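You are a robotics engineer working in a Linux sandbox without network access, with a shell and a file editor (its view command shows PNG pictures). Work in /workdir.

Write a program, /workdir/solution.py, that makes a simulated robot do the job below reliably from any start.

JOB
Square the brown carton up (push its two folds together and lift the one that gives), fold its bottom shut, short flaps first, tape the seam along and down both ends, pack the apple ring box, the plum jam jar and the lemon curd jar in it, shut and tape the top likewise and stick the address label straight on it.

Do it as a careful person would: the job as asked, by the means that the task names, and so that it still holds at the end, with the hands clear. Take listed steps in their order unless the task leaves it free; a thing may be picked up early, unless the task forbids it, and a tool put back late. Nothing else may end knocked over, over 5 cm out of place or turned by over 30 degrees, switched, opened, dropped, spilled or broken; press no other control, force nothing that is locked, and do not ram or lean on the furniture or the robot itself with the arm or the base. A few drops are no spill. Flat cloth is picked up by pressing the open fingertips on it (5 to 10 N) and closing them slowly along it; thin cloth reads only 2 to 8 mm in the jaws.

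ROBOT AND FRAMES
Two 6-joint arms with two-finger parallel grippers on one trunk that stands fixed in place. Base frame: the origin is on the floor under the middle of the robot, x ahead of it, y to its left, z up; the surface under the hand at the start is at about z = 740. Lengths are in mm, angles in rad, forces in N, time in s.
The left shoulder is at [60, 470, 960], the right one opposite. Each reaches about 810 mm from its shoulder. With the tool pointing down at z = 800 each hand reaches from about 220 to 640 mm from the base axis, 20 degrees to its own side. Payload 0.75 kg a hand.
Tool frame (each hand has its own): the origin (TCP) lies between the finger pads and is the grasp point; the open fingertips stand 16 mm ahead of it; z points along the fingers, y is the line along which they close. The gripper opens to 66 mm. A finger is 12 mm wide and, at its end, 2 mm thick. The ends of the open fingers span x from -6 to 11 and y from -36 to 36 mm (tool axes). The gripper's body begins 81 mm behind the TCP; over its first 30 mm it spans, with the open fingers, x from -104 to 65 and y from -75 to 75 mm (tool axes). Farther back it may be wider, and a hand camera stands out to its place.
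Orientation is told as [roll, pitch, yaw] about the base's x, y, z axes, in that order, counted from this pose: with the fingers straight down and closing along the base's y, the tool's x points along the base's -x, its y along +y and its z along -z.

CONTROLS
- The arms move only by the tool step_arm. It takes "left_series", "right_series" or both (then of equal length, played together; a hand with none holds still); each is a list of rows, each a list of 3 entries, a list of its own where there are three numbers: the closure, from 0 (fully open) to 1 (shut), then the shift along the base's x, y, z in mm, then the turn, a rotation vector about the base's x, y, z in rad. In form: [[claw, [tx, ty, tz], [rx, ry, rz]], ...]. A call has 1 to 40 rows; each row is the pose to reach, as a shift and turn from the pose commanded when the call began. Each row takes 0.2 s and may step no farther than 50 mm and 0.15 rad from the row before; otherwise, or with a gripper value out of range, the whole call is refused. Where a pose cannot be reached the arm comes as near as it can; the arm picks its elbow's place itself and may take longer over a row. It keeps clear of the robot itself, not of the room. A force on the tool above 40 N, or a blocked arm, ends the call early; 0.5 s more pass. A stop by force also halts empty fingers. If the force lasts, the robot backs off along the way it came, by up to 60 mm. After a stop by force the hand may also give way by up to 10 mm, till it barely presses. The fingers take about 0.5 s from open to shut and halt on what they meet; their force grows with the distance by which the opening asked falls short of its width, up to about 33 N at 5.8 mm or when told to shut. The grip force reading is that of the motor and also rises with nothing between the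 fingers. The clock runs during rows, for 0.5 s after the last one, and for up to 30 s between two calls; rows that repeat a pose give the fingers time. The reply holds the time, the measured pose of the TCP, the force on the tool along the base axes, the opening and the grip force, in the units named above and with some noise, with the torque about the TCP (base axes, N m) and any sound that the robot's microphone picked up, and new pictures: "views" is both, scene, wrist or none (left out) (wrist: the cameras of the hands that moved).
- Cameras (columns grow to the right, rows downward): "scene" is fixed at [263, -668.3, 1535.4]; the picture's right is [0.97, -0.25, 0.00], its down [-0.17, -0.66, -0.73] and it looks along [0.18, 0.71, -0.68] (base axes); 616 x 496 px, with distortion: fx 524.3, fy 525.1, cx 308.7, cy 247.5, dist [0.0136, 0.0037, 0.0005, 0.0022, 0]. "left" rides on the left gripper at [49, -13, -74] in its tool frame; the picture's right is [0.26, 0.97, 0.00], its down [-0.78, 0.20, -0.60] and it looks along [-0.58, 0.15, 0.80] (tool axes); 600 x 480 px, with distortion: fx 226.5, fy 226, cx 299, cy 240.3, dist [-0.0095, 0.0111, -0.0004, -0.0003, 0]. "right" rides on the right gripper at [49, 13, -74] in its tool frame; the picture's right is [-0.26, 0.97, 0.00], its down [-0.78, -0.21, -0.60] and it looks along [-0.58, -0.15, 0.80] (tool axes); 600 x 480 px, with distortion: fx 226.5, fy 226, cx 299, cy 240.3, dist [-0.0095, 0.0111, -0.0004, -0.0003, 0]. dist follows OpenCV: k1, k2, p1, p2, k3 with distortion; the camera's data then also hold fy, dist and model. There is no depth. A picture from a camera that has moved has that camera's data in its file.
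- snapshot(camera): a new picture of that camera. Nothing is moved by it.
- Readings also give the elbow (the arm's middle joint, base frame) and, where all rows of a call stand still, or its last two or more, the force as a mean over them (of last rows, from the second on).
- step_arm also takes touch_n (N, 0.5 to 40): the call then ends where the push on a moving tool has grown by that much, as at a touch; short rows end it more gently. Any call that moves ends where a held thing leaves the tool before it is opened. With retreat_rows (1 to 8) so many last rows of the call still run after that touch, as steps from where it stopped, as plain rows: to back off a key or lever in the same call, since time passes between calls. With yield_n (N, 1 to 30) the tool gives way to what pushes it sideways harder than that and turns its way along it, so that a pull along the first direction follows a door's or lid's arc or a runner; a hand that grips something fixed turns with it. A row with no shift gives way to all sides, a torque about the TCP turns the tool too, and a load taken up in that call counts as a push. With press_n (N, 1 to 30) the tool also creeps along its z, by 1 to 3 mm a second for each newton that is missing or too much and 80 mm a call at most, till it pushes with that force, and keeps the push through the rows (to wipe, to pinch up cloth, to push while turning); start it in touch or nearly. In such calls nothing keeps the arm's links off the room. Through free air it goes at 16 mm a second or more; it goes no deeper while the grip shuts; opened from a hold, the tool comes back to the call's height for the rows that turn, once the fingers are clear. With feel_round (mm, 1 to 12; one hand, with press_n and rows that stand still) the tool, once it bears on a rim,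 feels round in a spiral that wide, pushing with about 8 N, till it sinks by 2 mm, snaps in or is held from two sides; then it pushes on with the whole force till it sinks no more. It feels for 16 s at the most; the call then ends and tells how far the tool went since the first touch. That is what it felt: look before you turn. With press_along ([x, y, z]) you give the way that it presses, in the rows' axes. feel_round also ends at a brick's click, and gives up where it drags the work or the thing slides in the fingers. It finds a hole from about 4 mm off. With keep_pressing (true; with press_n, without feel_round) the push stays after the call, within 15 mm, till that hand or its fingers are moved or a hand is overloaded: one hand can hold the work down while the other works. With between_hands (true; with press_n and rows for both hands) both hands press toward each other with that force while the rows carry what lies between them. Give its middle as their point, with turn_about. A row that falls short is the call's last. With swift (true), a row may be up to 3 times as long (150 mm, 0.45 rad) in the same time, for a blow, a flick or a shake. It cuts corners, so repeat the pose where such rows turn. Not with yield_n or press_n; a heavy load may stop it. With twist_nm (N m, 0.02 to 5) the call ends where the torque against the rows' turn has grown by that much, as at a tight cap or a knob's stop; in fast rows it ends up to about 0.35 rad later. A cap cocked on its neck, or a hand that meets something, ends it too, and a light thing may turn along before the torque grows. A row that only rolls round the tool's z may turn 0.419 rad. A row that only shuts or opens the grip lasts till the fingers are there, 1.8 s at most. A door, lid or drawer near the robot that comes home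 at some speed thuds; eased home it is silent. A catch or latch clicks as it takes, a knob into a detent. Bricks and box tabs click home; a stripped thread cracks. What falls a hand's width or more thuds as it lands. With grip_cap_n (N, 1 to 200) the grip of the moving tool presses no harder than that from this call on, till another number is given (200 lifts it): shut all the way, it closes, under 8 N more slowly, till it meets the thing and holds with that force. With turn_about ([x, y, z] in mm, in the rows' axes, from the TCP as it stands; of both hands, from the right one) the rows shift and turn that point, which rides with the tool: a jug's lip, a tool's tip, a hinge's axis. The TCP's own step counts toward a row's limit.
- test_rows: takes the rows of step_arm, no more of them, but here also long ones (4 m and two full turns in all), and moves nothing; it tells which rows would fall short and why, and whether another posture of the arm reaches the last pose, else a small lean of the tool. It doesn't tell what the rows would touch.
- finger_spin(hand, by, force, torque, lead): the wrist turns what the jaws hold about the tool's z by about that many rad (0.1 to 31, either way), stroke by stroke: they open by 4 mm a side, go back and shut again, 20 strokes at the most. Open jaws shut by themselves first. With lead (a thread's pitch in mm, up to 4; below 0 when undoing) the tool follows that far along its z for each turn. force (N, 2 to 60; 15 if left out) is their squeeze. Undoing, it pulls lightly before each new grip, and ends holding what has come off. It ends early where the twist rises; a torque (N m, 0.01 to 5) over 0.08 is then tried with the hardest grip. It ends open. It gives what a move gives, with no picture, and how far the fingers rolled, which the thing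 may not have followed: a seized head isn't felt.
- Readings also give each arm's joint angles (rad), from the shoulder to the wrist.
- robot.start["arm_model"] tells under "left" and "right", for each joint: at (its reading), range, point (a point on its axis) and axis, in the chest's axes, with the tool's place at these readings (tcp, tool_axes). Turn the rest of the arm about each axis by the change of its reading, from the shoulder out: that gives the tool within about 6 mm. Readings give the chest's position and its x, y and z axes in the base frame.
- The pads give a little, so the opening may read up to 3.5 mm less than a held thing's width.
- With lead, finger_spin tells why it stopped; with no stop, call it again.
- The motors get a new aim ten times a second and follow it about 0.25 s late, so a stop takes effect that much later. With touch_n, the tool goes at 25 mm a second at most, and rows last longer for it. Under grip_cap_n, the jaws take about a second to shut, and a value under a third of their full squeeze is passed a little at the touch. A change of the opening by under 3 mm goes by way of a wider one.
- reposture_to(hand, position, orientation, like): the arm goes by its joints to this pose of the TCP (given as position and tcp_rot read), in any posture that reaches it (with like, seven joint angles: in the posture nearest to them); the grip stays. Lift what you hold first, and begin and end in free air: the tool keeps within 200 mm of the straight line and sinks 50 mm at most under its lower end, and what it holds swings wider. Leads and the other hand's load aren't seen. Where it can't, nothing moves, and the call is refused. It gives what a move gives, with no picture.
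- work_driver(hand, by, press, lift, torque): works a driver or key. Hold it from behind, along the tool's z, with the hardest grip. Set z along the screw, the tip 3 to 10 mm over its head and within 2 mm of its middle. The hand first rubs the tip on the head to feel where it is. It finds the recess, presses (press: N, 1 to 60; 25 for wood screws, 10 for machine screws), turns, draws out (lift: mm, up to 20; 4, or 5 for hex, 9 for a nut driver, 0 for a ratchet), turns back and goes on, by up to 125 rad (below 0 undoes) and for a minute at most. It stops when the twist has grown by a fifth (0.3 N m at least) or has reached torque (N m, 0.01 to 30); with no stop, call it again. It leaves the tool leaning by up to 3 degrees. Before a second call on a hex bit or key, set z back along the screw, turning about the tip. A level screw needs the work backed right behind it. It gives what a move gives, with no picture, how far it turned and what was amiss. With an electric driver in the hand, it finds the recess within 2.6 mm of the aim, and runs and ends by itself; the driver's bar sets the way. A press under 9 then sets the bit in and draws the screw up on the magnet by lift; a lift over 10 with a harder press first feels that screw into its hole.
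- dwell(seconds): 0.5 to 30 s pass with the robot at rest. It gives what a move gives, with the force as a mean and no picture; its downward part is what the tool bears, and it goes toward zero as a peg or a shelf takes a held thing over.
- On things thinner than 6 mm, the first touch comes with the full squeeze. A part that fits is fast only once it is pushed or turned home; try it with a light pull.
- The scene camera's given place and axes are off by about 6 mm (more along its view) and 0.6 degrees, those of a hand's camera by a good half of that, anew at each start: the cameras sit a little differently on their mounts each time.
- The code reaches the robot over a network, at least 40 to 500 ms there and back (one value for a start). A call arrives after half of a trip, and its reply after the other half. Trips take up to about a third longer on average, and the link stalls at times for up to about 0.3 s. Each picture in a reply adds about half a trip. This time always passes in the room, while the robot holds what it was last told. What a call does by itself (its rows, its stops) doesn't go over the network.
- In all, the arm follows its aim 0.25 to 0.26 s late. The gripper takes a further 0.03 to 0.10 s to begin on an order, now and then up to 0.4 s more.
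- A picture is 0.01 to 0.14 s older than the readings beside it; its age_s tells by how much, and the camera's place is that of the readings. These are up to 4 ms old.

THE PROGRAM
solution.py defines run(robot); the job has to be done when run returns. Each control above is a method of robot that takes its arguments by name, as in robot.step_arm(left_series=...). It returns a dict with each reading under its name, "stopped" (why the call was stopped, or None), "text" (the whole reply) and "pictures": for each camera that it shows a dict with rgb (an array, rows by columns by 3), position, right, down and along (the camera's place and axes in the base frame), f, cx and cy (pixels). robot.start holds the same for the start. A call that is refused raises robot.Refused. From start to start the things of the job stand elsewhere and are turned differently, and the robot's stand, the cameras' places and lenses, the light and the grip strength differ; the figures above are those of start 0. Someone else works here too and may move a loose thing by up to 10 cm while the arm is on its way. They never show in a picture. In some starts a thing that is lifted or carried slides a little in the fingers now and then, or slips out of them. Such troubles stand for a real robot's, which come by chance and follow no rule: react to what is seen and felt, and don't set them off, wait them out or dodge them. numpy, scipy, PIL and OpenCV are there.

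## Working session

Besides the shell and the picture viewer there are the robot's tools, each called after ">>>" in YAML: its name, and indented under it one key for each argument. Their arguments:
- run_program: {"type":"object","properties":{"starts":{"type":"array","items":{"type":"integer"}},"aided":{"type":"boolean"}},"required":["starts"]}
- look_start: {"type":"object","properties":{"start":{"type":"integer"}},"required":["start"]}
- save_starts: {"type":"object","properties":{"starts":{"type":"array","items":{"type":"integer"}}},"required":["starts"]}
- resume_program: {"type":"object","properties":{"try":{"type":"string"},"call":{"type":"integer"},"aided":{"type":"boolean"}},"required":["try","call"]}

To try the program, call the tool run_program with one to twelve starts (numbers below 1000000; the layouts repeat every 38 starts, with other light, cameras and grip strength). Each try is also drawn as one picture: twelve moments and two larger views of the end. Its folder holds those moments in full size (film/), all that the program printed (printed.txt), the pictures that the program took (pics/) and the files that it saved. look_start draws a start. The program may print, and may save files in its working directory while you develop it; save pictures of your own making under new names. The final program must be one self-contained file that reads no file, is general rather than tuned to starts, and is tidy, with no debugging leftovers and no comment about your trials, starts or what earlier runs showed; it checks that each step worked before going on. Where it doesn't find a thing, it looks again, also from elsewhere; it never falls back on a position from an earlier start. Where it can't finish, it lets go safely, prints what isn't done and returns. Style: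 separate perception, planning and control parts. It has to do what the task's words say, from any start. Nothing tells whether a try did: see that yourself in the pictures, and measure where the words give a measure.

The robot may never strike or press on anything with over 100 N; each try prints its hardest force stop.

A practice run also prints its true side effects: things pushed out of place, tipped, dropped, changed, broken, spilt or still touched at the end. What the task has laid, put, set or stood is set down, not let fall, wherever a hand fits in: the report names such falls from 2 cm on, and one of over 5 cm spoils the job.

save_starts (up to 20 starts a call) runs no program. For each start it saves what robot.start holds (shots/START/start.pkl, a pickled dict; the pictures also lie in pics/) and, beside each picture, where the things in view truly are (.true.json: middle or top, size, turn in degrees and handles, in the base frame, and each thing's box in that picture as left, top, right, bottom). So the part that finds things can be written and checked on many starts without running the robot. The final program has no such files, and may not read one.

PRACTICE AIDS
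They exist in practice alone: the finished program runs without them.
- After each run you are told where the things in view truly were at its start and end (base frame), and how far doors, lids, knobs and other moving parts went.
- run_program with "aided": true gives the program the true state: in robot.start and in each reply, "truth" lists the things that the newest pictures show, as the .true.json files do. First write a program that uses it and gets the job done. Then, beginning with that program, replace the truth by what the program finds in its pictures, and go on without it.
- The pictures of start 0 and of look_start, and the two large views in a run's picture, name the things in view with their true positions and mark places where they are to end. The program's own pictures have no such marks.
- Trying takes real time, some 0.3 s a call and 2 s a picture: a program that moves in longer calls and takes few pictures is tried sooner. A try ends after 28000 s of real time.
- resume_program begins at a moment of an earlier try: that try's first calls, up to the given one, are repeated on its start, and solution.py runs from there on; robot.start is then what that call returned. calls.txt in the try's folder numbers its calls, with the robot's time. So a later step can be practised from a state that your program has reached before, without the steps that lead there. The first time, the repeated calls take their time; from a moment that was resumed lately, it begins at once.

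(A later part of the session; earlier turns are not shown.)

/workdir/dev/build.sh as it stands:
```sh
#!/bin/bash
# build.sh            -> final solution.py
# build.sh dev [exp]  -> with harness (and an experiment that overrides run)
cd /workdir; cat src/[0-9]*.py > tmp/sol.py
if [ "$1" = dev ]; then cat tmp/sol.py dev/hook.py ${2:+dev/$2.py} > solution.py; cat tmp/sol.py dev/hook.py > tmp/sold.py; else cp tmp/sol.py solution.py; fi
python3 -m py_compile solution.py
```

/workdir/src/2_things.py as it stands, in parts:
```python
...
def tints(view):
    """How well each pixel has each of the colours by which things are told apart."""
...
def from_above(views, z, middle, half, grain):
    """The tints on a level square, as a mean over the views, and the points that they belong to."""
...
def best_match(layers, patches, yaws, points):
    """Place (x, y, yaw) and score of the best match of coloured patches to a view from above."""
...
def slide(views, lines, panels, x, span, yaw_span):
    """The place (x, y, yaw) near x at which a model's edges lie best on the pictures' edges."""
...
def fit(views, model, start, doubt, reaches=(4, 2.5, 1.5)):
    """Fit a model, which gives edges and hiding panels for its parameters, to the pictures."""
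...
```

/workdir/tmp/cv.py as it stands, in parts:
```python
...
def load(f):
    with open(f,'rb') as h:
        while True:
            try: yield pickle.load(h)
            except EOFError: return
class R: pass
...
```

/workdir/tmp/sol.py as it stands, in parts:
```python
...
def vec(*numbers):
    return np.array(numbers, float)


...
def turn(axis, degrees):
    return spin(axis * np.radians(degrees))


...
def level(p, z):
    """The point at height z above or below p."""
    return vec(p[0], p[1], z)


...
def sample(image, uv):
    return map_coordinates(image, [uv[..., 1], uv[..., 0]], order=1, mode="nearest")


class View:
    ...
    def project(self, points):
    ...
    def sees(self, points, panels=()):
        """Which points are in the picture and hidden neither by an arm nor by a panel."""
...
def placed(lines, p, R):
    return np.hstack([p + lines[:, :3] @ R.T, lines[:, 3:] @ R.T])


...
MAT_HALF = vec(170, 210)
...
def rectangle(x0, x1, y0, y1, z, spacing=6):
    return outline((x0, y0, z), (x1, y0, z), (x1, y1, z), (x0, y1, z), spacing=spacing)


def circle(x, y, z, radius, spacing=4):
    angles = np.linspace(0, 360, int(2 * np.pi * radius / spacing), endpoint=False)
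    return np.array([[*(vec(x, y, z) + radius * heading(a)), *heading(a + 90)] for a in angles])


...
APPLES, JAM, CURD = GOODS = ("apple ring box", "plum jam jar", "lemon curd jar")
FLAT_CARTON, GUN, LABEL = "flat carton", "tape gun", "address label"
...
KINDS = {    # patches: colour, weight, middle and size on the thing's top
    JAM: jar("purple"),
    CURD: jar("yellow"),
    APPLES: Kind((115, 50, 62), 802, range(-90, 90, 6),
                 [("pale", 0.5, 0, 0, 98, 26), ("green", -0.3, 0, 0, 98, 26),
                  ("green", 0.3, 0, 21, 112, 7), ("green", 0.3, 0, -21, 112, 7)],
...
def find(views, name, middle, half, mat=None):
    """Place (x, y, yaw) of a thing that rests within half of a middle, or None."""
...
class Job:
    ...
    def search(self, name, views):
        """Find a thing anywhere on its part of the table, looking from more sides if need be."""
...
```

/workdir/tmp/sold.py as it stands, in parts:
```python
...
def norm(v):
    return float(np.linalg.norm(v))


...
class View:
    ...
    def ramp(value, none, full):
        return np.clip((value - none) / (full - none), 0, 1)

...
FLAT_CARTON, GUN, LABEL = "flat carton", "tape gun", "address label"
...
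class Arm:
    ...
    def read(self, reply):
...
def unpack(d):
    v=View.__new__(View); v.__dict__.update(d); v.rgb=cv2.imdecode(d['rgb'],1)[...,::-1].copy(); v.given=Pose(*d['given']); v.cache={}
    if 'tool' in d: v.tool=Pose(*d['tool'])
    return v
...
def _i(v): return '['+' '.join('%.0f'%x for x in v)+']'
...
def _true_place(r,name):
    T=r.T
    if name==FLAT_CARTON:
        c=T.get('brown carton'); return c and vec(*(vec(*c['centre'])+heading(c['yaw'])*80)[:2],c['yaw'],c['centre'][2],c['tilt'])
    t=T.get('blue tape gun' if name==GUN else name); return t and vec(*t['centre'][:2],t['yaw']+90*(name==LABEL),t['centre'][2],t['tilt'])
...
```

```bash
cd /workdir && W=120 tmp/L 068_start51 '#106' | grep -E "lift_fold|find|square_up:1893|> slide" | head -30; for n in 40 45 46 52 57 62 66 69; do echo $n $(grep "> lift_fold" runs/068_start$n/log.txt | sed 's/.*t=//'); grep -E "lift_fold:19(2[0-9])" runs/068_start$n/log.txt | sed 's/^ *#[0-9]* lift_fold:19//; s/ g[0-9]*//g' | sed -n '1,3p'; done
```

```text
 find #113 flat carton [365 -214 -93] err [-4.  -0.1 -0.5] true [369 -214 -92 744 0]
 find #118 flat carton [366 -225 -92] err [ -3.2 -11.3  -0.3] true [369 -214 -92 744 0]
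 find #123 flat carton [366 -225 -92] err [ -3.3 -10.7  -0.3] true [369 -214 -92 744 0]
 > lift_fold #123 t=294 [366 -225 -92] 9.8 19
 #124 lift_fold:1919 l[373 -19 760] m[1 -2 1] F[-4 5 2] g40 r[358 -425 762] m[-1 2 -0] F[-3 0 3] g40
 #125 lift_fold:1920 l[380 -35 749] m[-6 6 -13] F[-5 9 10] g40 r[357 -418 752] m[1 0 0] F[0 -0 2] g40
 #127 lift_fold:1922 l[380 -37 749] m[-6 5 -13] F[-4 16 12] g40 r[356 -410 751] m[2 -1 1] F[1 -11 -2] g40
 #128 lift_fold:1927 l[357 -56 750] m[16 24 -13] F[-1 4 4] g40 r[349 -385 780] m[9 -25 -2] F[3 -1 -4] g40
 #129 lift_fold:1927 l[346 -65 750] m[28 33 -13] F[-3 7 5] g40 r[347 -375 806] m[12 -33 -2] F[4 -1 -4] g40
 < lift_fold  [362 -250 748 -85 0] lw=2
 #131 square_up:1893 l[348 -61 754] m[26 30 -14] F[-5 9 9] g39 r[352 -390 756] m[6 -22 -5] F[-7 1 18] g39
 find #138 flat carton [373 -274 -88] err [ 0.2 -0.7  0.3] true [373 -273 -88 744 0]
 > slide_flat_carton #138 t=317 [360 -214 -88] 
 find #143 flat carton [372 -274 -88] err [-0.6 -1.1  0.4] true [373 -273 -88 744 0]
 find #155 flat carton [364 -213 -88] err [-0.2 -0.6  0.8] true [364 -212 -89 744 0]
 find #160 flat carton [364 -225 -88] err [  0.  -12.9   0.7] true [364 -212 -89 744 0]
40 205 [422 -226 -90] 6.8 16
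20 l[425 -32 743] m[-4 3 -6] F[-4 6 6] r[421 -419 750] m[1 1 -1] F[1 -1 1]
22 l[426 -33 742] m[-4 1 -6] F[-5 15 8] r[422 -415 748] m[0 3 0] F[2 -12 -3]
27 l[426 -33 742] m[-5 1 -6] F[1 12 9] r[422 -412 775] m[1 0 -1] F[4 -15 -2]
45 223 [423 -252 -78] 6.8 16
20 l[385 -62 741] m[-3 2 -4] F[-9 13 10] r[462 -441 750] m[1 -0 -1] F[0 -1 2]
22 l[388 -64 741] m[-5 1 -4] F[-5 14 8] r[459 -437 748] m[2 2 1] F[5 -10 -2]
27 l[389 -65 741] m[-6 1 -4] F[-7 20 10] r[460 -434 775] m[2 -0 -0] F[6 -14 -2]
46 243 [379 -227 -97] 6.8 16
20 l[403 -32 744] m[-1 0 -7] F[-5 6 4] r[357 -419 747] m[-1 0 1] F[-2 1 2]
22 l[404 -36 743] m[-3 0 -7] F[-5 16 4] r[356 -412 750] m[-0 -0 -1] F[-0 -10 -2]
27 l[405 -35 743] m[-3 0 -7] F[-0 12 6] r[355 -409 775] m[2 -3 -0] F[-0 -12 -3]
52 165 [362 -179 -86] 6.8 16
20 l[351 18 743] m[-3 -1 -7] F[-11 15 18] r[378 -372 749] m[-2 0 -1] F[-1 -0 2]
22 l[355 14 743] m[-6 -0 -6] F[-5 14 12] r[374 -366 748] m[1 0 0] F[2 -9 -2]
27 l[355 14 743] m[-6 -0 -6] F[-4 16 11] r[374 -363 776] m[1 -2 -1] F[4 -13 -1]
57 188 [401 -227 -96] 6.8 16
20 l[428 -31 744] m[-5 -0 -7] F[-9 13 10] r[381 -420 749] m[-1 1 -0] F[-0 -0 2]
22 l[430 -34 744] m[-8 -0 -7] F[-6 16 8] r[380 -411 749] m[1 -2 -0] F[1 -11 2]
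27 l[430 -34 744] m[-8 -0 -7] F[-5 20 8] r[377 -408 775] m[3 -4 0] F[-1 -12 -3]
62 216 [364 -106 -89] 6.8 16
20 l[361 91 741] m[-2 -1 -5] F[-7 11 14] r[370 -300 750] m[-1 1 -2] F[-9 -6 15]
22 l[361 83 742] m[-2 4 -5] F[-1 8 8] r[373 -300 750] m[-4 7 -1] F[-4 -22 24]
27 l[364 86 742] m[-5 2 -5] F[-2 14 12] r[366 -293 770] m[3 1 5] F[3 -14 -4]
66 238 [401 -218 -82] 6.8 16
20 l[377 -23 743] m[-3 -0 -6] F[-8 11 11] r[430 -410 748] m[-1 1 1] F[-2 0 1]
22 l[380 -26 743] m[-6 -1 -6] F[-6 15 9] r[429 -405 751] m[-1 2 -2] F[5 -11 -3]
27 l[380 -26 743] m[-6 -1 -6] F[-4 16 10] r[428 -401 778] m[0 -1 -4] F[5 -13 -2]
69 171 [462 -213 -83] 6.8 16
20 l[441 -19 743] m[-4 2 -6] F[-3 5 4] r[484 -404 749] m[1 -0 -0] F[1 -0 2]
22 l[441 -21 742] m[-3 -0 -6] F[-8 17 6] r[483 -400 748] m[2 2 1] F[5 -11 -2]
27 l[441 -20 742] m[-3 -0 -6] F[-6 18 7] r[482 -397 774] m[2 -0 0] F[6 -14 -3]
```

```bash
cd /workdir && cat tmp/cv.py; sed -n 66,196p src/2_things.py; grep -h "find #" runs/068_*/log.txt | grep -v "False" | python3 -c "
import sys,re,collections,numpy as np
D=collections.defaultdict(list)
for l in sys.stdin:
    m=re.search(r'find #\d+ (.*?) \[.*err \[(.*?)\]',l)
    if m: D[m[1]].append(list(map(float,m[2].split())))
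for k,v in D.items():
    v=np.array(v); e=np.hypot(v[:,0],v[:,1]); print(k,len(v),'med %.1f'%np.median(e),'top',np.sort(e)[-6:].round(1),'yaw',np.sort(abs(v[:,2]))[-3:])
"; grep -H "find #.*False" runs/068_*/log.txt | sed 's/runs.068_start//; s/.log.txt: *//' | cut -c1-90
```

```text
import sys,pickle,time; sys.path.insert(0,'/workdir/tmp')
from sold import *
import sold
def load(f):
    with open(f,'rb') as h:
        while True:
            try: yield pickle.load(h)
            except EOFError: return
class R: pass
def truth(T):
    r=R(); r.T=T; return sold._true_carton(r)
def true_flaps(T,rolls,c):
    end='bottom' if rolls==1 else 'top'; out=[None]*4
    for k,t in T.items():
        if end+' flap' in k:
            d=vec(*t['centre'])-c.middle; a,b=d@c.e,d@c.n
            i=(0 if a<0 else 1) if k.split()[0] in('left','right') else (2 if b>0 else 3)
            out[i]=t['now']
    return out
                         rectangle(-154.4, -26, -26.4, -5.6, 783.1, 4)])),
    FLAT_CARTON: Kind((370, 256, 13), 752, range(-138, -41, 3), [],
                      np.vstack([dotted((x0, y0 * side, z), (x1, y1 * side, z)) for side in (1, -1)
                                 for x0, y0, x1, y1, z in (
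                                     (-187, 0, -187, 44, 751), (187, 0, 187, 48, 754),
                                     (-183, 50, -183, 124, 751), (183, 52, 183, 128, 755),
                                     (-183, 124, -28, 124, 753), (-22, 128, 183, 128, 755),
                                     (-27.5, 50, -27.5, 124, 754), (-22.5, 52, -22.5, 128, 755))])),
}


def from_above(views, z, middle, half, grain):
    """The tints on a level square, as a mean over the views, and the points that they belong to."""
    steps = np.arange(-half, half + 1, grain)
    points = level(middle, z) + steps[:, None, None] * X + steps[None, :, None] * Y
    sums, weights = {}, 0
    for view in views:
        uv = np.float32(view.project(points))
        weight = view.sees(points) * (view.K[0, 0] / np.linalg.norm(points - view.p, axis=2)
                                      * np.clip(unit_rows(view.p - points)[..., 2], 0, 1) ** 2)
        weights = weights + weight
        for name, image in tints(view).items():
            sums[name] = sums.get(name, 0) + weight * cv2.remap(image, uv, None, cv2.INTER_LINEAR)
    return {name: total / (weights + 0.01) for name, total in sums.items()}, weights > 0, points


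def best_match(layers, patches, yaws, points):
    """Place (x, y, yaw) and score of the best match of coloured patches to a view from above."""
    grain = points[1, 0, 0] - points[0, 0, 0]
    reach = max(np.hypot(abs(x) + length / 2, abs(y) + width / 2) for _, _, x, y, length, width in patches)
    steps = np.arange(-int(reach / grain), int(reach / grain) + 1) * grain
    best = (None, -1)
    for yaw in yaws:
        u, v = (steps[:, None] * d[0] + steps[None, :] * d[1] for d in (heading(yaw), heading(yaw + 90)))
        score = 0
        for colour, weight, x, y, length, width in patches:
            kernel = (np.clip((length / 2 - abs(u - x)) / grain + 0.5, 0, 1)
                      * np.clip((width / 2 - abs(v - y)) / grain + 0.5, 0, 1))
            score = score + cv2.filter2D(layers[colour], -1, kernel * weight / kernel.sum(),
                                         borderType=cv2.BORDER_CONSTANT)
        at = np.unravel_index(score.argmax(), score.shape)
        best = max(best, (np.r_[points[at][:2], yaw], score[at]), key=lambda option: option[1])
    return best


def shades(rgb):
    """Colours on a scale on which a change of hue counts more than one of light."""
    logs = np.log(np.float32(rgb) + 12)
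    light = logs.mean(axis=-1, keepdims=True)
    return 2 * logs - 1.3 * light


def slide(views, lines, panels, x, span, yaw_span):
    """The place (x, y, yaw) near x at which a model's edges lie best on the pictures' edges."""
    steps = np.linspace(-span, span, 21)
    turns = np.linspace(-yaw_span, yaw_span, 11) if yaw_span else [0]
    shifts = (steps[:, None, None] * X + steps[None, :, None] * Y).reshape(-1, 1, 3)
    pivot, scores = level(x, 0), np.zeros((len(turns), len(shifts)))
    for view in views:
        shown = lines[view.sees(lines[:, :3], panels)]
        if len(shown) < 5:
            continue
        shown = shown[::1 + len(shown) // 200]
        along = view.project(shown[:, :3] + shown[:, 3:]) - view.project(shown[:, :3])
        slant = np.round(np.arctan2(along[:, 1], along[:, 0]) / np.radians(30)).astype(int) % 6
        image = cv2.GaussianBlur(shades(view.rgb), (0, 0), 1)
        dv, du = np.gradient(image, axis=(0, 1))
        blur = max(1, span / 14 * view.K[0, 0] / np.median(np.linalg.norm(shown[:, :3] - view.p, axis=1)))
        maps = []
        for a in range(0, 180, 30):
            edge = (np.linalg.norm(dv * cos(a) - du * sin(a), axis=2)
                    - np.linalg.norm(du * cos(a) + dv * sin(a), axis=2))
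            edge = np.sqrt(np.clip(edge / 0.08, 0, 1))
            maps.append(np.pad(cv2.GaussianBlur(edge, (0, 0), blur)[1:-1, 1:-1], 1))
        for score, yaw in zip(scores, turns):
            uv = view.project(pivot + (shown[:, :3] - pivot) @ turn(Z, yaw).T + shifts)
            uv = np.clip(np.round(uv), 0, np.array(view.rgb.shape[1::-1]) - 1).astype(int)
            score += np.array(maps)[slant, uv[..., 1], uv[..., 0]].sum(axis=1)
    i, j = np.unravel_index(scores.argmax(), scores.shape)
    return x + np.r_[shifts[j, 0, :2], turns[i], np.zeros(len(x) - 3)] if scores.any() else x


def edge_marks(view, lines, panels, reach):
    """Which of a model's edge points are in view and show as edges, with their pixels and normals."""
    offsets = np.arange(-reach - 1.5, reach + 1.6, 0.5)
    uv, across, colours, seen = view.profiles(lines[:, :3], lines[:, 3:], offsets)
    seen &= view.sees(lines[:, :3], panels)
    colours, offsets = shades(colours), offsets[2:-2]
    step = np.linalg.norm(colours[:, 4:] - colours[:, :-4], axis=2)
    shift, height = peaks(step * (1 - 0.3 * (offsets / offsets[-1]) ** 2), offsets)
    found = seen & (height > 0.06)
    return seen, found, (uv + shift[:, None] * across)[found], across[found]


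def fit(views, model, start, doubt, reaches=(4, 2.5, 1.5)):
    """Fit a model, which gives edges and hiding panels for its parameters, to the pictures."""
    def misses(x):
        points = model(x)[0][:, :3]
        return np.concatenate([((view.project(points[found]) - uv) * across).sum(axis=1) / noise
                               for view, noise, (_, found, uv, across) in zip(views, noises, marks)])

    x = start = np.asarray(start, float)
    noises = [0.5 + 0.5 * view.K[0, 0] / norm(model(x)[0][:, :3].mean(axis=0) - view.p) for view in views]
    for reach in reaches:
        marks = [edge_marks(view, *model(x), reach * noise) for view, noise in zip(views, noises)]
        x = start + doubt * least_squares(lambda d: np.r_[softened(misses(start + d * doubt) * 5 / reach), d],
                                          (x - start) / doubt, max_nfev=6).x
    count = int((np.abs(misses(x)) < 1).sum())
    return Fit(x, count / max(1, sum(seen.sum() for seen, *_ in marks)), count)


def find(views, name, middle, half, mat=None):
    """Place (x, y, yaw) of a thing that rests within half of a middle, or None."""
    def model(x):
        return placed(kind.lines, level(x, 0), turn(Z, x[2])), ()

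    kind = KINDS[name]
    layers, seen, points = from_above(views, kind.top, middle, half + max(kind.size) / 2, 3 + half // 150)
    patches = kind.patches
    if name == FLAT_CARTON:
        on_mat = (np.abs(points - mat)[..., :2] < MAT_HALF - 8).all(axis=2)
        layers["cover"] = seen * (on_mat * (1 - layers["green"]) - layers["green"])
        patches = [("cover", 1, 0, 0, 370, 254)]
    x, score = best_match(layers, patches, kind.yaws, points)
    if score < 0.45:
        return None
    x = slide(views, *model(x), x, 12, 5 * (len(kind.yaws) > 1))
    found = fit(views, model, x, vec(10, 10, 5))
    return found.x if found.share > 0.4 and found.count > 20 else None


flat carton 48 med 4.5 top [ 9.8 10.4 11.2 11.7 12.9 13.2] yaw [0.5 0.7 0.8]
tape gun 31 med 6.5 top [ 8.9 10.4 10.6 10.6 10.6 10.8] yaw [0.9 1.3 1.3]
address label 17 med 5.4 top [5.6 6.  7.1 7.3 7.4 8. ] yaw [0.5 0.5 0.6]
apple ring box 27 med 5.5 top [7.6 7.7 7.9 8.4 8.5 9.9] yaw [0.6 0.7 1.1]
plum jam jar 27 med 5.1 top [7.5 7.5 7.7 7.7 7.9 8.5] yaw [0. 0. 0.]
lemon curd jar 27 med 5.0 top [6.4 6.5 6.9 7.1 8.2 8.3] yaw [0. 0. 0.]
45find #633 address label False err False true [554 100 3 815 0]
45find #633 address label False err False true [554 100 3 815 0]
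45find #651 address label False err False true [554 100 3 815 0]
45find #651 address label False err False true [554 100 3 815 0]
45find #669 address label False err False true [554 100 3 815 0]
45find #669 address label False err False true [554 100 3 815 0]
45find #687 address label False err False true [554 100 3 815 0]
45find #687 address label False err False true [554 100 3 815 0]
61find #52 plum jam jar False err False true [454 105 -92 775 0]
66find #418 lemon curd jar False err False true [305 62 -57 775 0]
66find #418 lemon curd jar False err False true [305 62 -57 775 0]
66find #436 lemon curd jar False err False true [305 62 -57 775 0]
66find #436 lemon curd jar False err False true [305 62 -57 775 0]
```

```bash
cd /workdir && cat > tmp/fv.py <<'E'
from cv import *
def show(views,name,x,t=None,half=110,sc=2):
    out=[]
    for v in views:
        im=v.rgb[...,::-1].copy(); c=v.project(level(x,KINDS[name].top)[None])[0]
        k=np.eye(2,3)*sc; k[:,2]=half*sc-c*sc; im=cv2.warpAffine(im,k,(2*half*sc,2*half*sc),flags=cv2.INTER_CUBIC)
        L=placed(KINDS[name].lines,level(x,0),turn(Z,x[2]))[::2,:3]; seen=v.sees(L)
        for u,s in zip(v.project(L),seen):
            p=u*sc+k[:,2]
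            if np.abs(p).max()<9999: cv2.circle(im,(int(p[0]),int(p[1])),1,(0,0,255) if s else (255,255,0),-1)
        out.append(im)
    while len(out)<3: out.append(out[0]*0)
    return np.hstack(out[:3])
def rec(run,n,call,name):
    for r in load(f'/workdir/data/{run}/{n}/views.pkl'):
        if r[0]=='find' and r[1]==call and r[4]==name: return [unpack(v) for v in r[2]],r
def tp(r,name):
    o=R(); o.T=r[3]; return sold._true_place(o,name)[:3]
E
cd tmp && python3 - <<'E'
from fv import *
I=[]
for n,c,nm,h,s in (51,160,FLAT_CARTON,200,1),(45,633,LABEL,50,4),(61,52,JAM,50,4),(66,418,CURD,50,4):
    V,r=rec('068',n,c,nm); print(n,[v.name for v in V],r[5]); I.append(show(V,nm,tp(r,nm) if n!=51 else find(V,nm,*r[5]),half=h,sc=s))
cv2.imwrite('o.png',np.vstack(I))
E
```

```text
51 ['scene', 'left', 'right'] (array([ 364.1, -212.6,    0. ]), 25, array([ 440.1, -197.7,    0. ]))
45 ['scene', 'right'] (array([557.7,  99.1,   0. ]), 25, array([ 445.9, -298.2,    0. ]))
61 ['scene', 'left'] (array([535.3, 157. ,   0. ]), 25, array([ 537.3, -295.1,    0. ]))
66 ['scene', 'right'] (array([309.3,  63.2,   0. ]), 25, array([ 446.8, -194.7,    0. ]))
```

View /workdir/tmp/o.png

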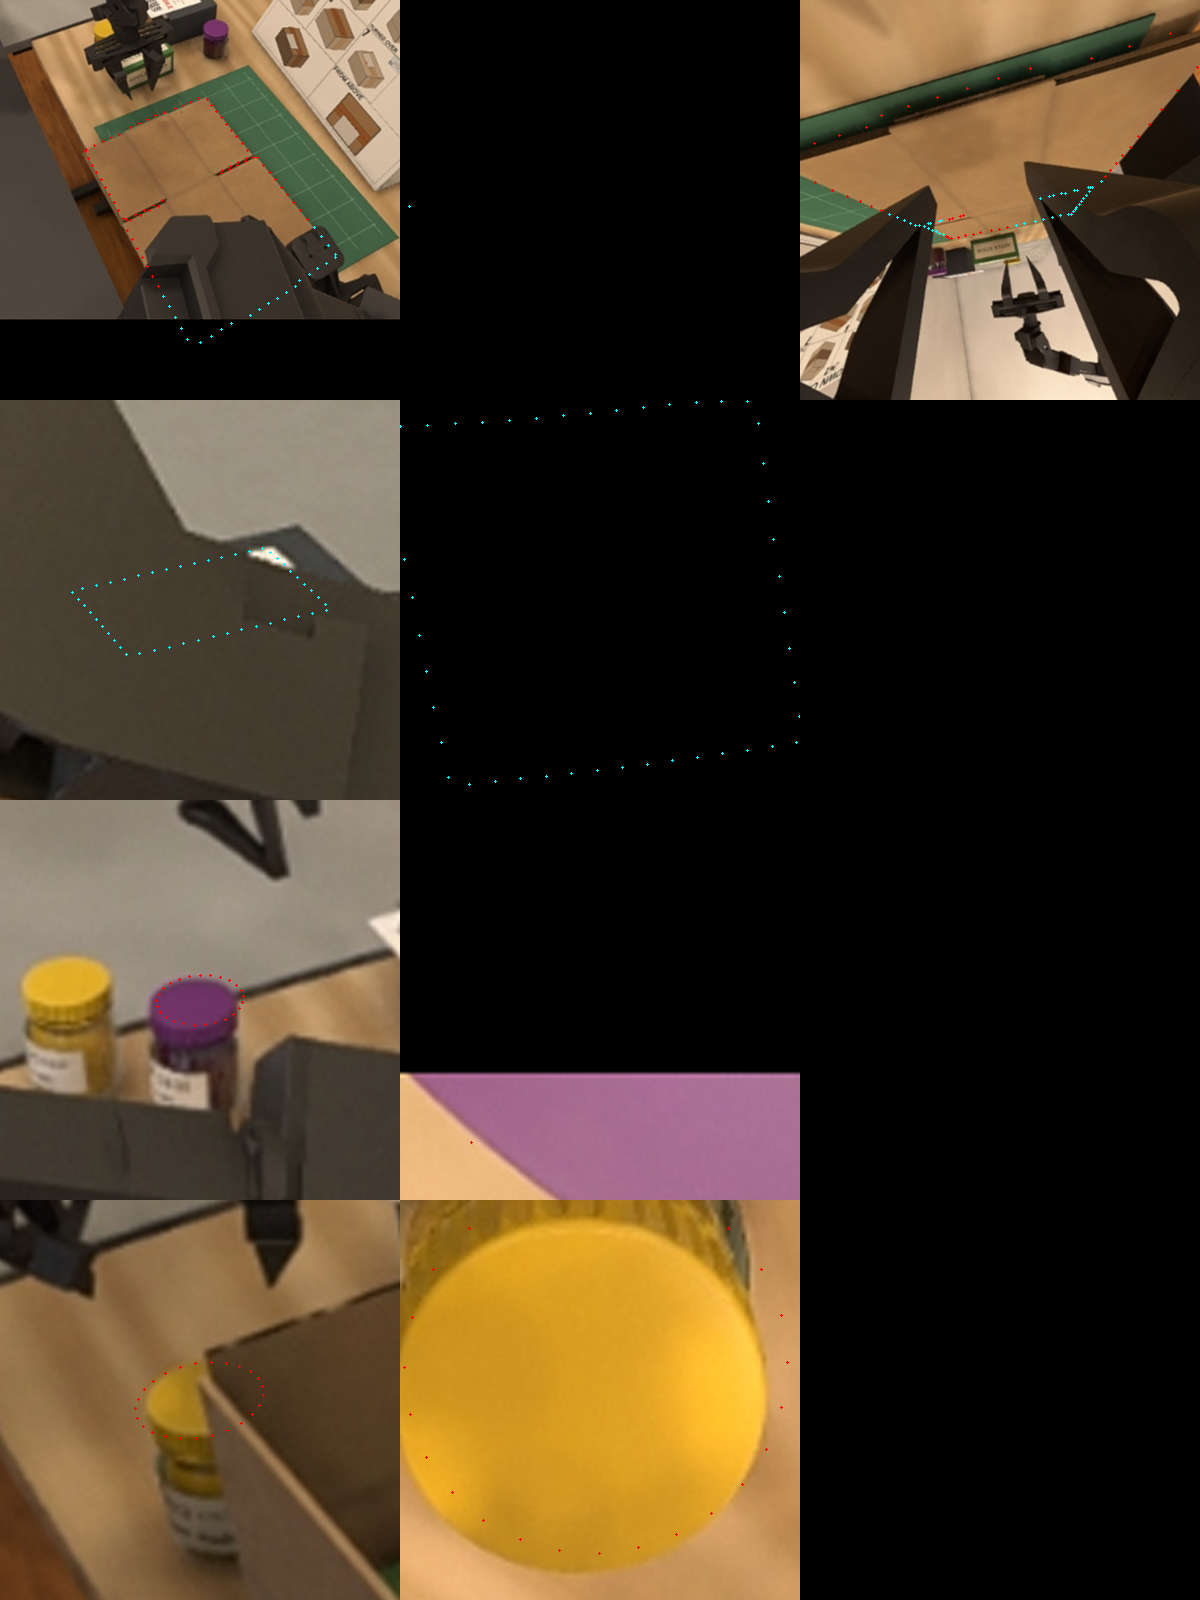

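```bash
cd /workdir && sed -n 20,50p src/2_things.py; sed -n 11,93p src/1_view.py; cd tmp; python3 - <<'E'
from fv import *
V,r=rec('068',66,418,CURD); kind=KINDS[CURD]
layers,seen,points=from_above(V,kind.top,r[5][0],25+35,3); x,sc=best_match(layers,kind.patches,kind.yaws,points); print(x,sc)
model=lambda x:(placed(kind.lines,level(x,0),turn(Z,x[2])),())
x=slide(V,*model(x),x,12,0); print(x,fit(V,model,x,vec(10,10,5)))
c=V[1].project(level(x,810)[None])[0].astype(int); print(V[1].rgb[c[1],c[0]-60:c[0]+70:12], tints(V[1])['yellow'][c[1],c[0]-60:c[0]+70:12])
E
```

```text
    angles = np.linspace(0, 360, int(2 * np.pi * radius / spacing), endpoint=False)
    return np.array([[*(vec(x, y, z) + radius * heading(a)), *heading(a + 90)] for a in angles])


def tints(view):
    """How well each pixel has each of the colours by which things are told apart."""
    def ramp(value, none, full):
        return np.clip((value - none) / (full - none), 0, 1)

    rgb = cv2.GaussianBlur(view.rgb, (3, 3), 0).astype(np.float32)
    light = rgb.sum(axis=2)
    r, g, b = np.moveaxis(rgb, 2, 0) / (light + 10)
    light /= np.percentile(light[::8, ::8], 85)
    glaring_yellow = ramp(rgb[..., 1], 215, 235) * ramp(g - b, 0.07, 0.12) * ramp(g - b - 3 * (r - g), 0, 0.06)
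    return {"green": ramp(g - r, 0.01, 0.06) * ramp(g - b, 0, 0.03),
            "purple": ramp(np.minimum(r, b) - g, 0.02, 0.08),
            "yellow": np.maximum(ramp(g - b, 0.17, 0.24) * ramp(r - g, 0.16, 0.11), glaring_yellow)
            * ramp(r - g, -0.03, -0.005),
            "blue": ramp(b - r, 0.04, 0.12),
            "pale": ramp(light, 0.55, 0.8) * ramp(r - b, 0.15, 0.09),
            "dark": ramp(light, 0.6, 0.45) * ramp(r - b, 0.15, 0.09) * ramp(g - r, 0.09, 0.05)}


def jar(colour):
    return Kind((54, 54, 70), 810, [0], [(colour, 1.3, 0, 0, 34, 34), (colour, -0.8, 0, 0, 80, 80)],
                circle(0, 0, 810, 24.3, 3))


APPLES, JAM, CURD = GOODS = ("apple ring box", "plum jam jar", "lemon curd jar")
FLAT_CARTON, GUN, LABEL = "flat carton", "tape gun", "address label"
GUN_HEIGHT = 769.5
class View:
    """A picture, the camera that took it and the balls that cover the arms."""

    def __init__(self, name, picture, blockers, arm=None):
        self.name, self.rgb, self.blockers = name, np.asarray(picture["rgb"]), blockers
        self.K = np.array([[picture["f"], 0, picture["cx"]],
                           [0, picture.get("fy", picture["f"]), picture["cy"]], [0, 0, 1]])
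        self.distortion = np.array(picture.get("dist", np.zeros(5)), float)
        u, _, vt = np.linalg.svd(np.column_stack([picture[k] for k in ("right", "down", "along")]))
        self.p, self.R = self.given = Pose(np.array(picture["position"], float), u @ vt)
        if arm:
            p, R = arm.read_pose
            self.q, self.given = arm.q, Pose((self.p - p) @ R, R.T @ self.R)

    def corrected(self, errors):
        """Place the camera, given the errors of its mount and, before them, of its arm."""
        p, R = self.given.p + errors[-6:-3], spin(errors[-3:]) @ self.given.R
        if self.name in HANDS:
            self.tool = Chain(self.name, errors[:6], errors[6:9]).pose(self.q)
            p, R = self.tool.p + self.tool.R @ p, self.tool.R @ R
        self.p, self.R = p, R
        return self

    def project(self, points):
        local = (points - self.p) @ self.R
        depth = np.maximum(local[..., 2], 1e-3)
        x, y = local[..., 0] / depth, local[..., 1] / depth
        r2 = np.minimum(x * x + y * y, 4)
        k1, k2, p1, p2, k3 = self.distortion
        gain = 1 + r2 * (k1 + r2 * (k2 + r2 * k3))
        u = x * gain + 2 * p1 * x * y + p2 * (r2 + 2 * x * x)
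        v = y * gain + 2 * p2 * x * y + p1 * (r2 + 2 * y * y)
        return np.stack([self.K[0, 0] * u + self.K[0, 2], self.K[1, 1] * v + self.K[1, 2]], axis=-1)

    def rays(self, uv):
        """Directions of pixels in the camera's own axes."""
        xy = cv2.undistortPoints(np.array(uv, float).reshape(-1, 1, 2), self.K, self.distortion)[:, 0]
        return np.column_stack([xy, np.ones(len(xy))])

    def on_plane(self, rays, z):
        d = rays @ self.R.T
        return self.p + d * ((z - self.p[2]) / np.minimum(d[:, 2], -1e-3))[:, None]

    def inside(self, uv, border=2):
        return ((uv > border) & (uv < np.array(self.rgb.shape[1::-1]) - 1 - border)).all(axis=-1)

    def greenness(self):
        rgb = self.rgb.astype(np.float32)
        return (rgb[..., 1] - rgb[..., 0]) / (rgb.sum(axis=2) + 10)

    def sees(self, points, panels=()):
        """Which points are in the picture and hidden neither by an arm nor by a panel."""
        sight = points - self.p
        far = np.linalg.norm(sight, axis=-1)
        sight = sight / far[..., None]
        seen = self.inside(self.project(points)) & (far * (sight @ self.R[:, 2]) > 20)
        for *middle, radius in self.blockers:
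            to_ball = middle - self.p
            if norm(to_ball) > radius:
                along = sight @ to_ball
                seen &= (along < 0) | (along > far) | (to_ball @ to_ball - along ** 2 > radius ** 2)
        for corner, side, other in panels:
            normal = np.cross(side, other)
            along = (corner - self.p) @ normal / (sight @ normal + 1e-9)
            at = (self.p - corner + sight * along[..., None]) @ np.linalg.pinv([side, other])
            seen &= (along < 0) | (along > far - 7) | (np.abs(at - 0.5) > 0.49).any(axis=-1)
        return seen

    def profiles(self, points, tangents, offsets):
        """Pixels of points on edges, the edges' normals and the colours along these."""
        uv = self.project(points)
        along = self.project(points + tangents) - uv
        along /= np.linalg.norm(along, axis=1, keepdims=True) + 1e-9
        across = along[:, ::-1] * (1, -1)
        outward = self.project(points + np.cross(tangents, Z)) - uv
        across[(outward * across).sum(axis=1) < 0] *= -1
        grid = uv[:, None] + offsets[:, None] * across[:, None]
        image = self.rgb.astype(np.float32)
        colours = sum(cv2.remap(image, np.float32(grid + k * along[:, None]), None, cv2.INTER_LINEAR)
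                      for k in (-1.5, 0, 1.5)) / 3
        seen = self.inside(grid).all(axis=1) & ((points - self.p) @ self.R[:, 2] > 25)
        return uv, across, colours, seen

[303.3  66.2   0. ] 0.43271935269400424
[309.3  62.6   0. ] Fit(x=array([309.1,  62.7,   0. ]), share=np.float64(0.71), count=71)
[[203 151  93]
 [194 140  78]
 [220 159  34]
 [211 152  32]
 [209 150  32]
 [219 160  34]
 [223 162  35]
 [238 174  40]
 [255 195  47]
 [200 148  90]
 [209 157 100]] [0.  0.  0.3 0.3 0.3 0.4 0.4 0.4 0.8 0.  0. ]
```

```bash
cd /workdir && cp tmp/sold.py tmp/sold_old.py && python3 - <<'E'
p='src/2_things.py'; s=open(p).read()
s=s.replace('''np.maximum(ramp(g - b, 0.17, 0.24) * ramp(r - g, 0.16, 0.11), glaring_yellow)''','''np.maximum(ramp(g - b, 0.17, 0.24) * ramp(2 * g - b - r, 0.04, 0.1), glaring_yellow)''')
s=s.replace('''def find(views, name, middle, half, mat=None):
    """Place (x, y, yaw) of a thing that rests within half of a middle, or None."""''','''def find(views, name, middle, half, mat, *guesses):
    """Place (x, y, yaw) of a thing that rests within half of a middle, or None."""''')
s=s.replace('''    x = slide(views, *model(x), x, 12, 5 * (len(kind.yaws) > 1))
    found = fit(views, model, x, vec(10, 10, 5))
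''','''    starts = [slide(views, *model(x), x, 12, 5 * (len(kind.yaws) > 1))]
    starts += [guess for guess in guesses if norm((guess - x)[:2]) < 35 and name == FLAT_CARTON]
    found = max((fit(views, model, start, vec(10, 10, 5)) for start in starts), key=lambda found: found.count)
''')
open(p,'w').write(s)
E
dev/build.sh dev x3; cd tmp; python3 - <<'E'
from fv import *
import glob
for f in sorted(glob.glob('/workdir/data/068/*/views.pkl')):
    prev=None; out=[]
    for r in load(f):
        if r[0]!='find': continue
        if r[4]==GUN and len(r[2])>5:
            V=[unpack(v) for v in r[2]]; mat=r[5][2]; prev=find(V,FLAT_CARTON,mat,160,mat); e0=prev-tp(r,FLAT_CARTON); out.append('S%s'%e0.round())
        if r[4]==FLAT_CARTON:
            V=[unpack(v) for v in r[2]]; t=tp(r,FLAT_CARTON); g=np.r_[r[5][0][:2],t[2]+e0[2]]
            a,b=find(V,FLAT_CARTON,*r[5]),find(V,FLAT_CARTON,*r[5],g)
            F=lambda x:None if x is None else sold._i((x-t-e0)[:2])
            out.append('%d:%s%s'%(r[1],F(a),F(b) if F(b)!=F(a) else ''))
    print(f.split('/')[-2],*out)
E
```

```text
40 S[3. 0. 0.] 46:[-1 -0] 59:[3 0] 64:[2 -1]
45 S[ 5. -1. -0.] 64:[-2 -1] 77:[-2 -1] 82:[-1 -3][-1 -2]
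46 S[ 2. -1.  0.] 64:[1 -1][0 -1] 77:[2 0] 82:[1 -2]
51 S[-2. -1.  0.] 45:[-4 -11] 58:[2 0] 63:[1 -0][3 1] 75:[2 -0] 80:[-0 -1] 96:[1 0] 101:[0 -0] 113:[-2 1][-3 1] 118:[-1 -11] 123:[-1 -10] 138:[2 0] 143:[2 -0] 155:[2 0] 160:[2 -12]
52 S[ 5. -4.  0.] 46:[-0 0][2 0] 58:[-2 -0] 63:[1 -1]
57 S[-3. -3.  0.] 47:[2 0] 59:[2 1] 64:[1 0]
61 S[-6.  2.  0.]
62 S[-6.  1.  0.] 48:[-3 -0] 60:[1 -0] 65:[-0 -1]
66 S[4. 3. 0.] 80:[0 1] 93:[-0 1] 98:[0 -1][-0 -1]
69 S[10. -0. -0.] 46:[-1 -1] 59:[1 0] 64:[-1 -1]
```

```bash
cd /workdir/tmp; python3 - <<'E'
from fv import *
V,r=rec('068',51,160,FLAT_CARTON); t=tp(r,FLAT_CARTON); kind=KINDS[FLAT_CARTON]
model=lambda x:(placed(kind.lines,level(x,0),turn(Z,x[2])),())
print(t,fit(V,model,t,vec(10,10,5)),fit(V,model,t-Y*12,vec(10,10,5)),r[5][0])
layers,seen,points=from_above(V,kind.top,r[5][0],25+185,3); on_mat=(np.abs(points-r[5][2])[...,:2]<MAT_HALF-8).all(axis=2)
layers["cover"]=seen*(on_mat*(1-layers["green"])-layers["green"]); print(best_match(layers,[("cover",1,0,0,370,254)],kind.yaws,points))
out=[]
for v in V[1:]:
    im=v.rgb[...,::-1].copy(); L=model(t)[0][:,:3]
    for u,s in zip(v.project(L),v.sees(L)):
        if s: cv2.circle(im,(int(u[0]),int(u[1])),1,(0,0,255),-1)
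    out.append(im)
cv2.imwrite('o.png',np.hstack(out))
E
```

```text
[ 364.4 -212.   -89. ] Fit(x=array([ 364. , -213.3,  -88.4]), share=np.float64(0.5528169014084507), count=157) Fit(x=array([ 364.4, -223. ,  -88.4]), share=np.float64(0.6402877697841727), count=178) [ 364.1 -212.6    0. ]
(array([ 367.1, -215.6,  -87. ]), np.float64(0.8268432056252876))
```

View /workdir/tmp/o.png

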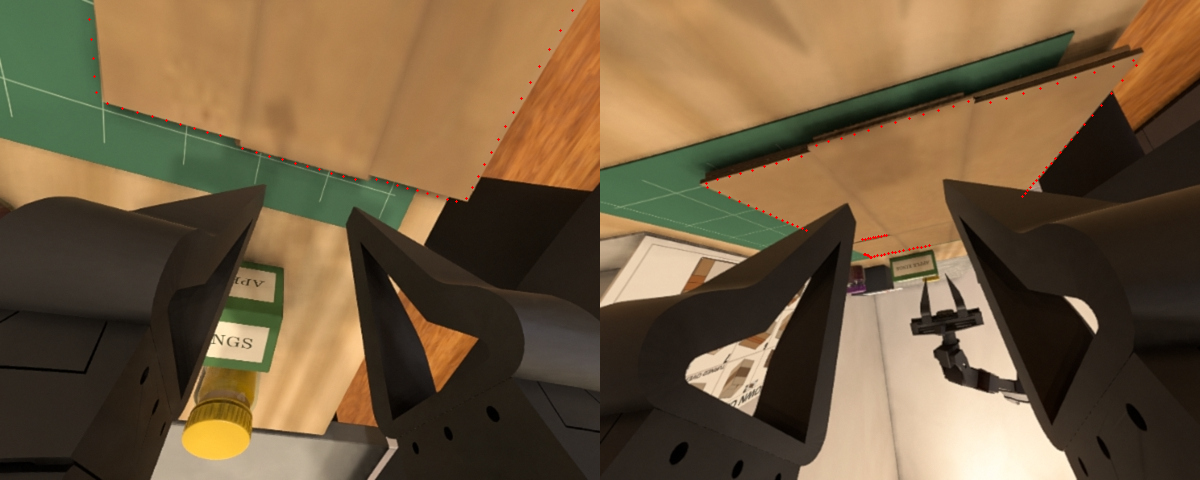

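```bash
cd /workdir/tmp; python3 - <<'E'
from fv import *
import glob
kind=KINDS[FLAT_CARTON]; model=lambda x:(placed(kind.lines,level(x,0),turn(Z,x[2])),())
def green_inside(V,x):
    rim=placed(rectangle(-181,181,-120,120,753),level(x,0),turn(Z,x[2]))[:,:3]; s=n=0
    for v in V:
        ok=v.sees(rim); 
        if ok.any(): s+=sample(tints(v)['green'],v.project(rim[ok])).sum(); n+=ok.sum()
    return s
for f in sorted(glob.glob('/workdir/data/068/*/views.pkl')):
    out=[]
    for r in load(f):
        if r[0]!='find': continue
        if r[4]==GUN and len(r[2])>5:
            V=[unpack(v) for v in r[2]]; mat=r[5][2]; e0=find(V,FLAT_CARTON,mat,160,mat)-tp(r,FLAT_CARTON)
        if r[4]==FLAT_CARTON:
            V=[unpack(v) for v in r[2]]; t=tp(r,FLAT_CARTON)+e0
            layers,seen,points=from_above(V,kind.top,r[5][0],25+185,3); on_mat=(np.abs(points-r[5][2])[...,:2]<MAT_HALF-8).all(axis=2)
            layers["cover"]=seen*(on_mat*(1-layers["green"])-layers["green"]); x,_=best_match(layers,[("cover",1,0,0,370,254)],kind.yaws,points)
            a=fit(V,model,slide(V,*model(x),x,12,5),vec(10,10,5)); b=fit(V,model,t,vec(10,10,5))
            out.append(sold._i((x-t)[:2])+('' if norm(a.x-b.x)<4 else '<bad n%d g%d | n%d g%d>'%(a.count,green_inside(V,a.x),b.count,green_inside(V,b.x))))
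    print(f.split('/')[-2],*out)
E
```

```text
40 [3 0] [-0 2] [3 -3]
45 [-0 -0] [0 -3] [-2 -7]
46 [-3 0] [6 6] [5 0]
51 [-0 -12]<bad n129 g1 | n119 g31> [3 -1] [2 -6] [2 -4] [2 -6] [4 -0] [4 6] [2 -2] [4 1]<bad n180 g24 | n142 g39> [2 -1]<bad n177 g14 | n141 g39> [4 1] [5 6] [4 -1] [5 -3]<bad n161 g23 | n157 g36>
52 [3 3] [2 6] [1 -0]
57 [-0 6] [3 1] [2 -2]
61
62 [-3 3] [-4 -1] [-2 -3]
66 [-3 -0] [2 6] [3 -2]
69 [-3 3] [0 1] [1 -3]
```

```bash
cd /workdir/tmp; grep " cal " ../data/068/*/log.txt | sed 's/.*068.//; s/log.txt: *cal//' | cut -c1-170; sed -n 128,252p ../src/1_view.py; python3 - <<'E'
from fv import *
kind=KINDS[FLAT_CARTON]; model=lambda x:(placed(kind.lines,level(x,0),turn(Z,x[2])),())
for c in 58,96,155:
    V,r=rec('068',51,c,FLAT_CARTON); t=tp(r,FLAT_CARTON)
    print(c,[(v.name,)+(lambda f:(sold._i(f.x-t),f.count))(fit([v],model,slide([v],*model(t),t,14,2),vec(10,10,5))) for v in V])
E
```

```text
40/ [ 446.7 -197.3    0. ] [180, 82, 136, 199, 147, 217, 109, 127, 168, 151, 179, 185, 209, 75, 272, 204, 139]
45/ [ 445.9 -298.2    0. ] [181, 194, 224, 142, 199, 94, 82, 146, 175, 182, 110, 120, 169, 114, 227, 88, 205]
46/ [ 445.1 -198.8    0. ] [168, 191, 125, 106, 201, 262, 86, 190, 169, 134, 256, 203, 129, 60, 148, 161, 175]
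51/ [ 440.1 -197.7    0. ] [183, 152, 103, 238, 168, 224, 97, 96, 102, 130, 256, 108, 134, 107, 126, 169, 113]
52/ [ 395. -151.    0.] [301, 141, 0, 184, 183, 225, 17, 159, 165, 152, 188, 210, 329, 86, 5, 309, 126]
57/ [ 440.2 -199.8    0. ] [155, 211, 215, 125, 153, 116, 95, 227, 220, 193, 164, 136, 303, 95, 288, 243, 141]
61/ [ 537.3 -295.1    0. ] [175, 133, 145, 116, 167, 75, 113, 181, 146, 214, 203, 149, 193, 33, 234, 79, 207]
62/ [384.4 -96.4   0. ] [256, 120, 128, 219, 222, 198, 3, 188, 112, 159, 127, 129, 109, 19, 301, 286, 147]
66/ [ 446.8 -194.7    0. ] [228, 215, 289, 201, 207, 99, 72, 194, 225, 126, 258, 187, 217, 80, 64, 161, 161]
69/ [ 500.  -198.2    0. ] [176, 186, 172, 228, 103, 152, 122, 204, 154, 139, 186, 170, 196, 94, 264, 193, 128]
def green_outline(view):
    """Rays to where green ends on a lighter ground, and the base axis that each edge faces."""
    green = cv2.GaussianBlur(view.greenness(), (0, 0), 1.5)
    mask = cv2.morphologyEx(np.uint8(green > 0.05), cv2.MORPH_OPEN, np.ones((4, 4)))
    uv = np.argwhere(mask > cv2.erode(mask, np.ones((3, 3))))[::3, ::-1].astype(float)
    uv = np.vstack([uv, [[0.0, 0.0]]])
    out = -np.stack([sample(g, uv) for g in np.gradient(green)[::-1]], axis=1)
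    out *= 3 / (np.linalg.norm(out, axis=1, keepdims=True) + 1e-9)
    light = view.rgb.mean(axis=2)
    rays = view.rays(uv)
    points = view.on_plane(rays, MAT)
    along = (view.on_plane(view.rays(uv + out[:, ::-1] * (1, -1)), MAT) - points)[:, :2]
    facing = along[:, ::-1] * (1, -1) / (np.linalg.norm(along, axis=1, keepdims=True) + 1e-9)
    facing *= np.sign(((view.on_plane(view.rays(uv + out), MAT) - points)[:, :2] * facing)
                      .sum(axis=1, keepdims=True))
    good = (view.inside(uv, 5) & (sample(green, uv - out) > 0.09) & (sample(green, uv + out) < -0.02)
            & (sample(light, uv + out) > sample(light, uv - out)) & (np.abs(facing).max(axis=1) > 0.95))
    return rays[good], np.round(facing[good])


def rough_mat(views):
    """Middle of the green mat, which lies square to the table."""
    green, votes, faces = [], [], []
    for view in views:
        uv = np.argwhere(view.greenness()[::4, ::4] > 0.1)[:, ::-1] * 4
        rays, facing = green_outline(view)
        if len(uv) and len(rays):
            green.append(view.on_plane(view.rays(uv), MAT)[:, :2])
            votes.append(view.on_plane(rays, MAT)[:, :2] - facing * MAT_HALF)
            faces.append(facing)
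    if sum(map(len, votes)) < 40:
        return None
    green, votes, faces = np.vstack(green), np.vstack(votes), np.vstack(faces)
    trials, middle = np.arange(-600, 800, 4.0)[:, None], np.zeros(3)
    for axis in (0, 1):
        covered = (np.abs(green[:, axis] - trials) < MAT_HALF[axis] + 10).mean(axis=1)
        agreed = np.exp(-((votes[faces[:, axis] != 0, axis] - trials) / 12) ** 2).sum(axis=1)
        middle[axis] = trials[np.argmax(covered + 0.3 * agreed / (agreed.max() + 1)), 0]
    return middle


def mat_marks(view, middle, reach):
    """Where the mat's border and grid show: model points, their pixels and their normals."""
    offsets = np.arange(-reach - 3, reach + 3.1, 0.5)
    uv, across, colours, seen = view.profiles(MAT_LINES[:, :3] + middle, MAT_LINES[:, 3:], offsets)
    green = (colours[..., 1] - colours[..., 0]) / (colours.sum(axis=2) + 10)
    light = np.log(colours.mean(axis=2) + 5)
    red = colours[..., 0] / (colours[..., 0].mean(axis=1, keepdims=True) + 5)
    border = (red[:, 8:-4] - red[:, 4:-8]) / 0.25 * ((green[:, :-12] > 0.07) & (green[:, 12:] < 0))
    line = ((light[:, 6:-6] - np.maximum(light[:, 2:-10], light[:, 10:-2])) / 0.05
            * ((green[:, :-12] > 0.07) & (green[:, 12:] > 0.07)))
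    is_border = np.arange(len(uv))[:, None] < len(MAT_BORDER)
    shift, height = peaks(np.where(is_border, border, line), offsets[6:-6])
    good = seen & (height > 1)
    return MAT_LINES[good, :3], (uv + shift[:, None] * across)[good], across[good]


def finger_marks(view):
    """Where the ends of the open fingers show: tool points, their pixels and their normals."""
    if view.name not in HANDS:
        return np.zeros((0, 3)), np.zeros((0, 2)), np.zeros((0, 2))
    lines = placed(FINGER_LINES, *view.tool)
    offsets = np.arange(-11, 11.1, 0.5)
    uv, across, colours, seen = view.profiles(lines[:, :3], lines[:, 3:], offsets)
    light = colours.mean(axis=2)
    step = np.abs(light[:, 4:] - light[:, :-4]) * (light.min(axis=1, keepdims=True) < 70)
    shift, height = peaks(step, offsets[2:-2])
    good = seen & (height > 25)
    return FINGER_LINES[good, :3], (uv + shift[:, None] * across)[good], across[good]


def softened(miss):
    """Misses, in units of their noise, with less weight for the wide ones."""
    return 0.3 * miss / np.sqrt(np.sqrt(1 + miss ** 2) * (1 + np.abs(miss) / 4))


def calibrate(views, middle):
    """Fit the errors of arms and cameras, and the mat's place, to pictures of the mat.

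    Returns the errors by camera, the mat's middle and each picture's count of fitting marks.
    """
    parts = {"scene": slice(2, 8), LEFT: slice(8, 23), RIGHT: slice(23, 38)}
    doubt = np.r_[40, 40, SCENE_DOUBT, ARM_DOUBT, ARM_DOUBT]

    def place(x):
        for view in views:
            view.corrected((x * doubt)[parts[view.name]])
        return middle + np.r_[x[:2] * doubt[:2], 0]

    def improve(x, misses, noise):
        def cost(x):
            centre = place(x)
            miss = np.concatenate([misses(i, view, centre) for i, view in enumerate(views)]) / noise
            return np.r_[softened(miss), x]
        return least_squares(cost, x, max_nfev=8).x

    def off_outline(i, view, centre):
        rays, facing = outlines[i]
        return ((view.on_plane(rays, MAT) - centre)[:, :2] * facing - np.abs(facing) * MAT_HALF).sum(axis=1)

    def off_marks(i, view, centre):
        points, uv, across = marks[i]
        return ((view.project(points + centre) - uv) * across).sum(axis=1)

    def off_marks_and_fingers(i, view, centre):
        points, uv, across = fingers[i]
        off = (view.project(view.tool.p + points @ view.tool.R.T) - uv) * across if len(uv) else uv
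        return np.r_[off_marks(i, view, centre), 0.4 * off.sum(axis=1)]

    x = np.zeros(len(doubt))
    centre = place(x)
    found = [green_outline(view) for view in views]
    for gate in (90, 25, 8):
        outlines = found
        near = [np.abs(off_outline(i, view, centre)) < gate for i, view in enumerate(views)]
        outlines = [(rays[k], facing[k]) for (rays, facing), k in zip(found, near)]
        x = improve(x, off_outline, gate / 6)
        centre = place(x)
    for reach in (4, 2):
        marks = [mat_marks(view, centre, reach) for view in views]
        fingers = [finger_marks(view) for view in views]
        x = improve(x, off_marks_and_fingers, reach / 8)
        centre = place(x)
    counts = [int((np.abs(off_marks(i, view, centre)) < 0.5).sum()) for i, view in enumerate(views)]
    return {name: (x * doubt)[part] for name, part in parts.items()}, centre, counts
58 [('scene', '[1 -12 -0]', 89), ('left', '[0 1 0]', 97), ('right', '[0 -1 -0]', 108)]
96 [('scene', '[-0 -13 0]', 90), ('left', '[-2 1 -0]', 25), ('right', '[-2 -1 0]', 73)]
155 [('scene', '[1 -12 0]', 104), ('left', '[-2 1 1]', 90), ('right', '[1 -1 0]', 104)]
```

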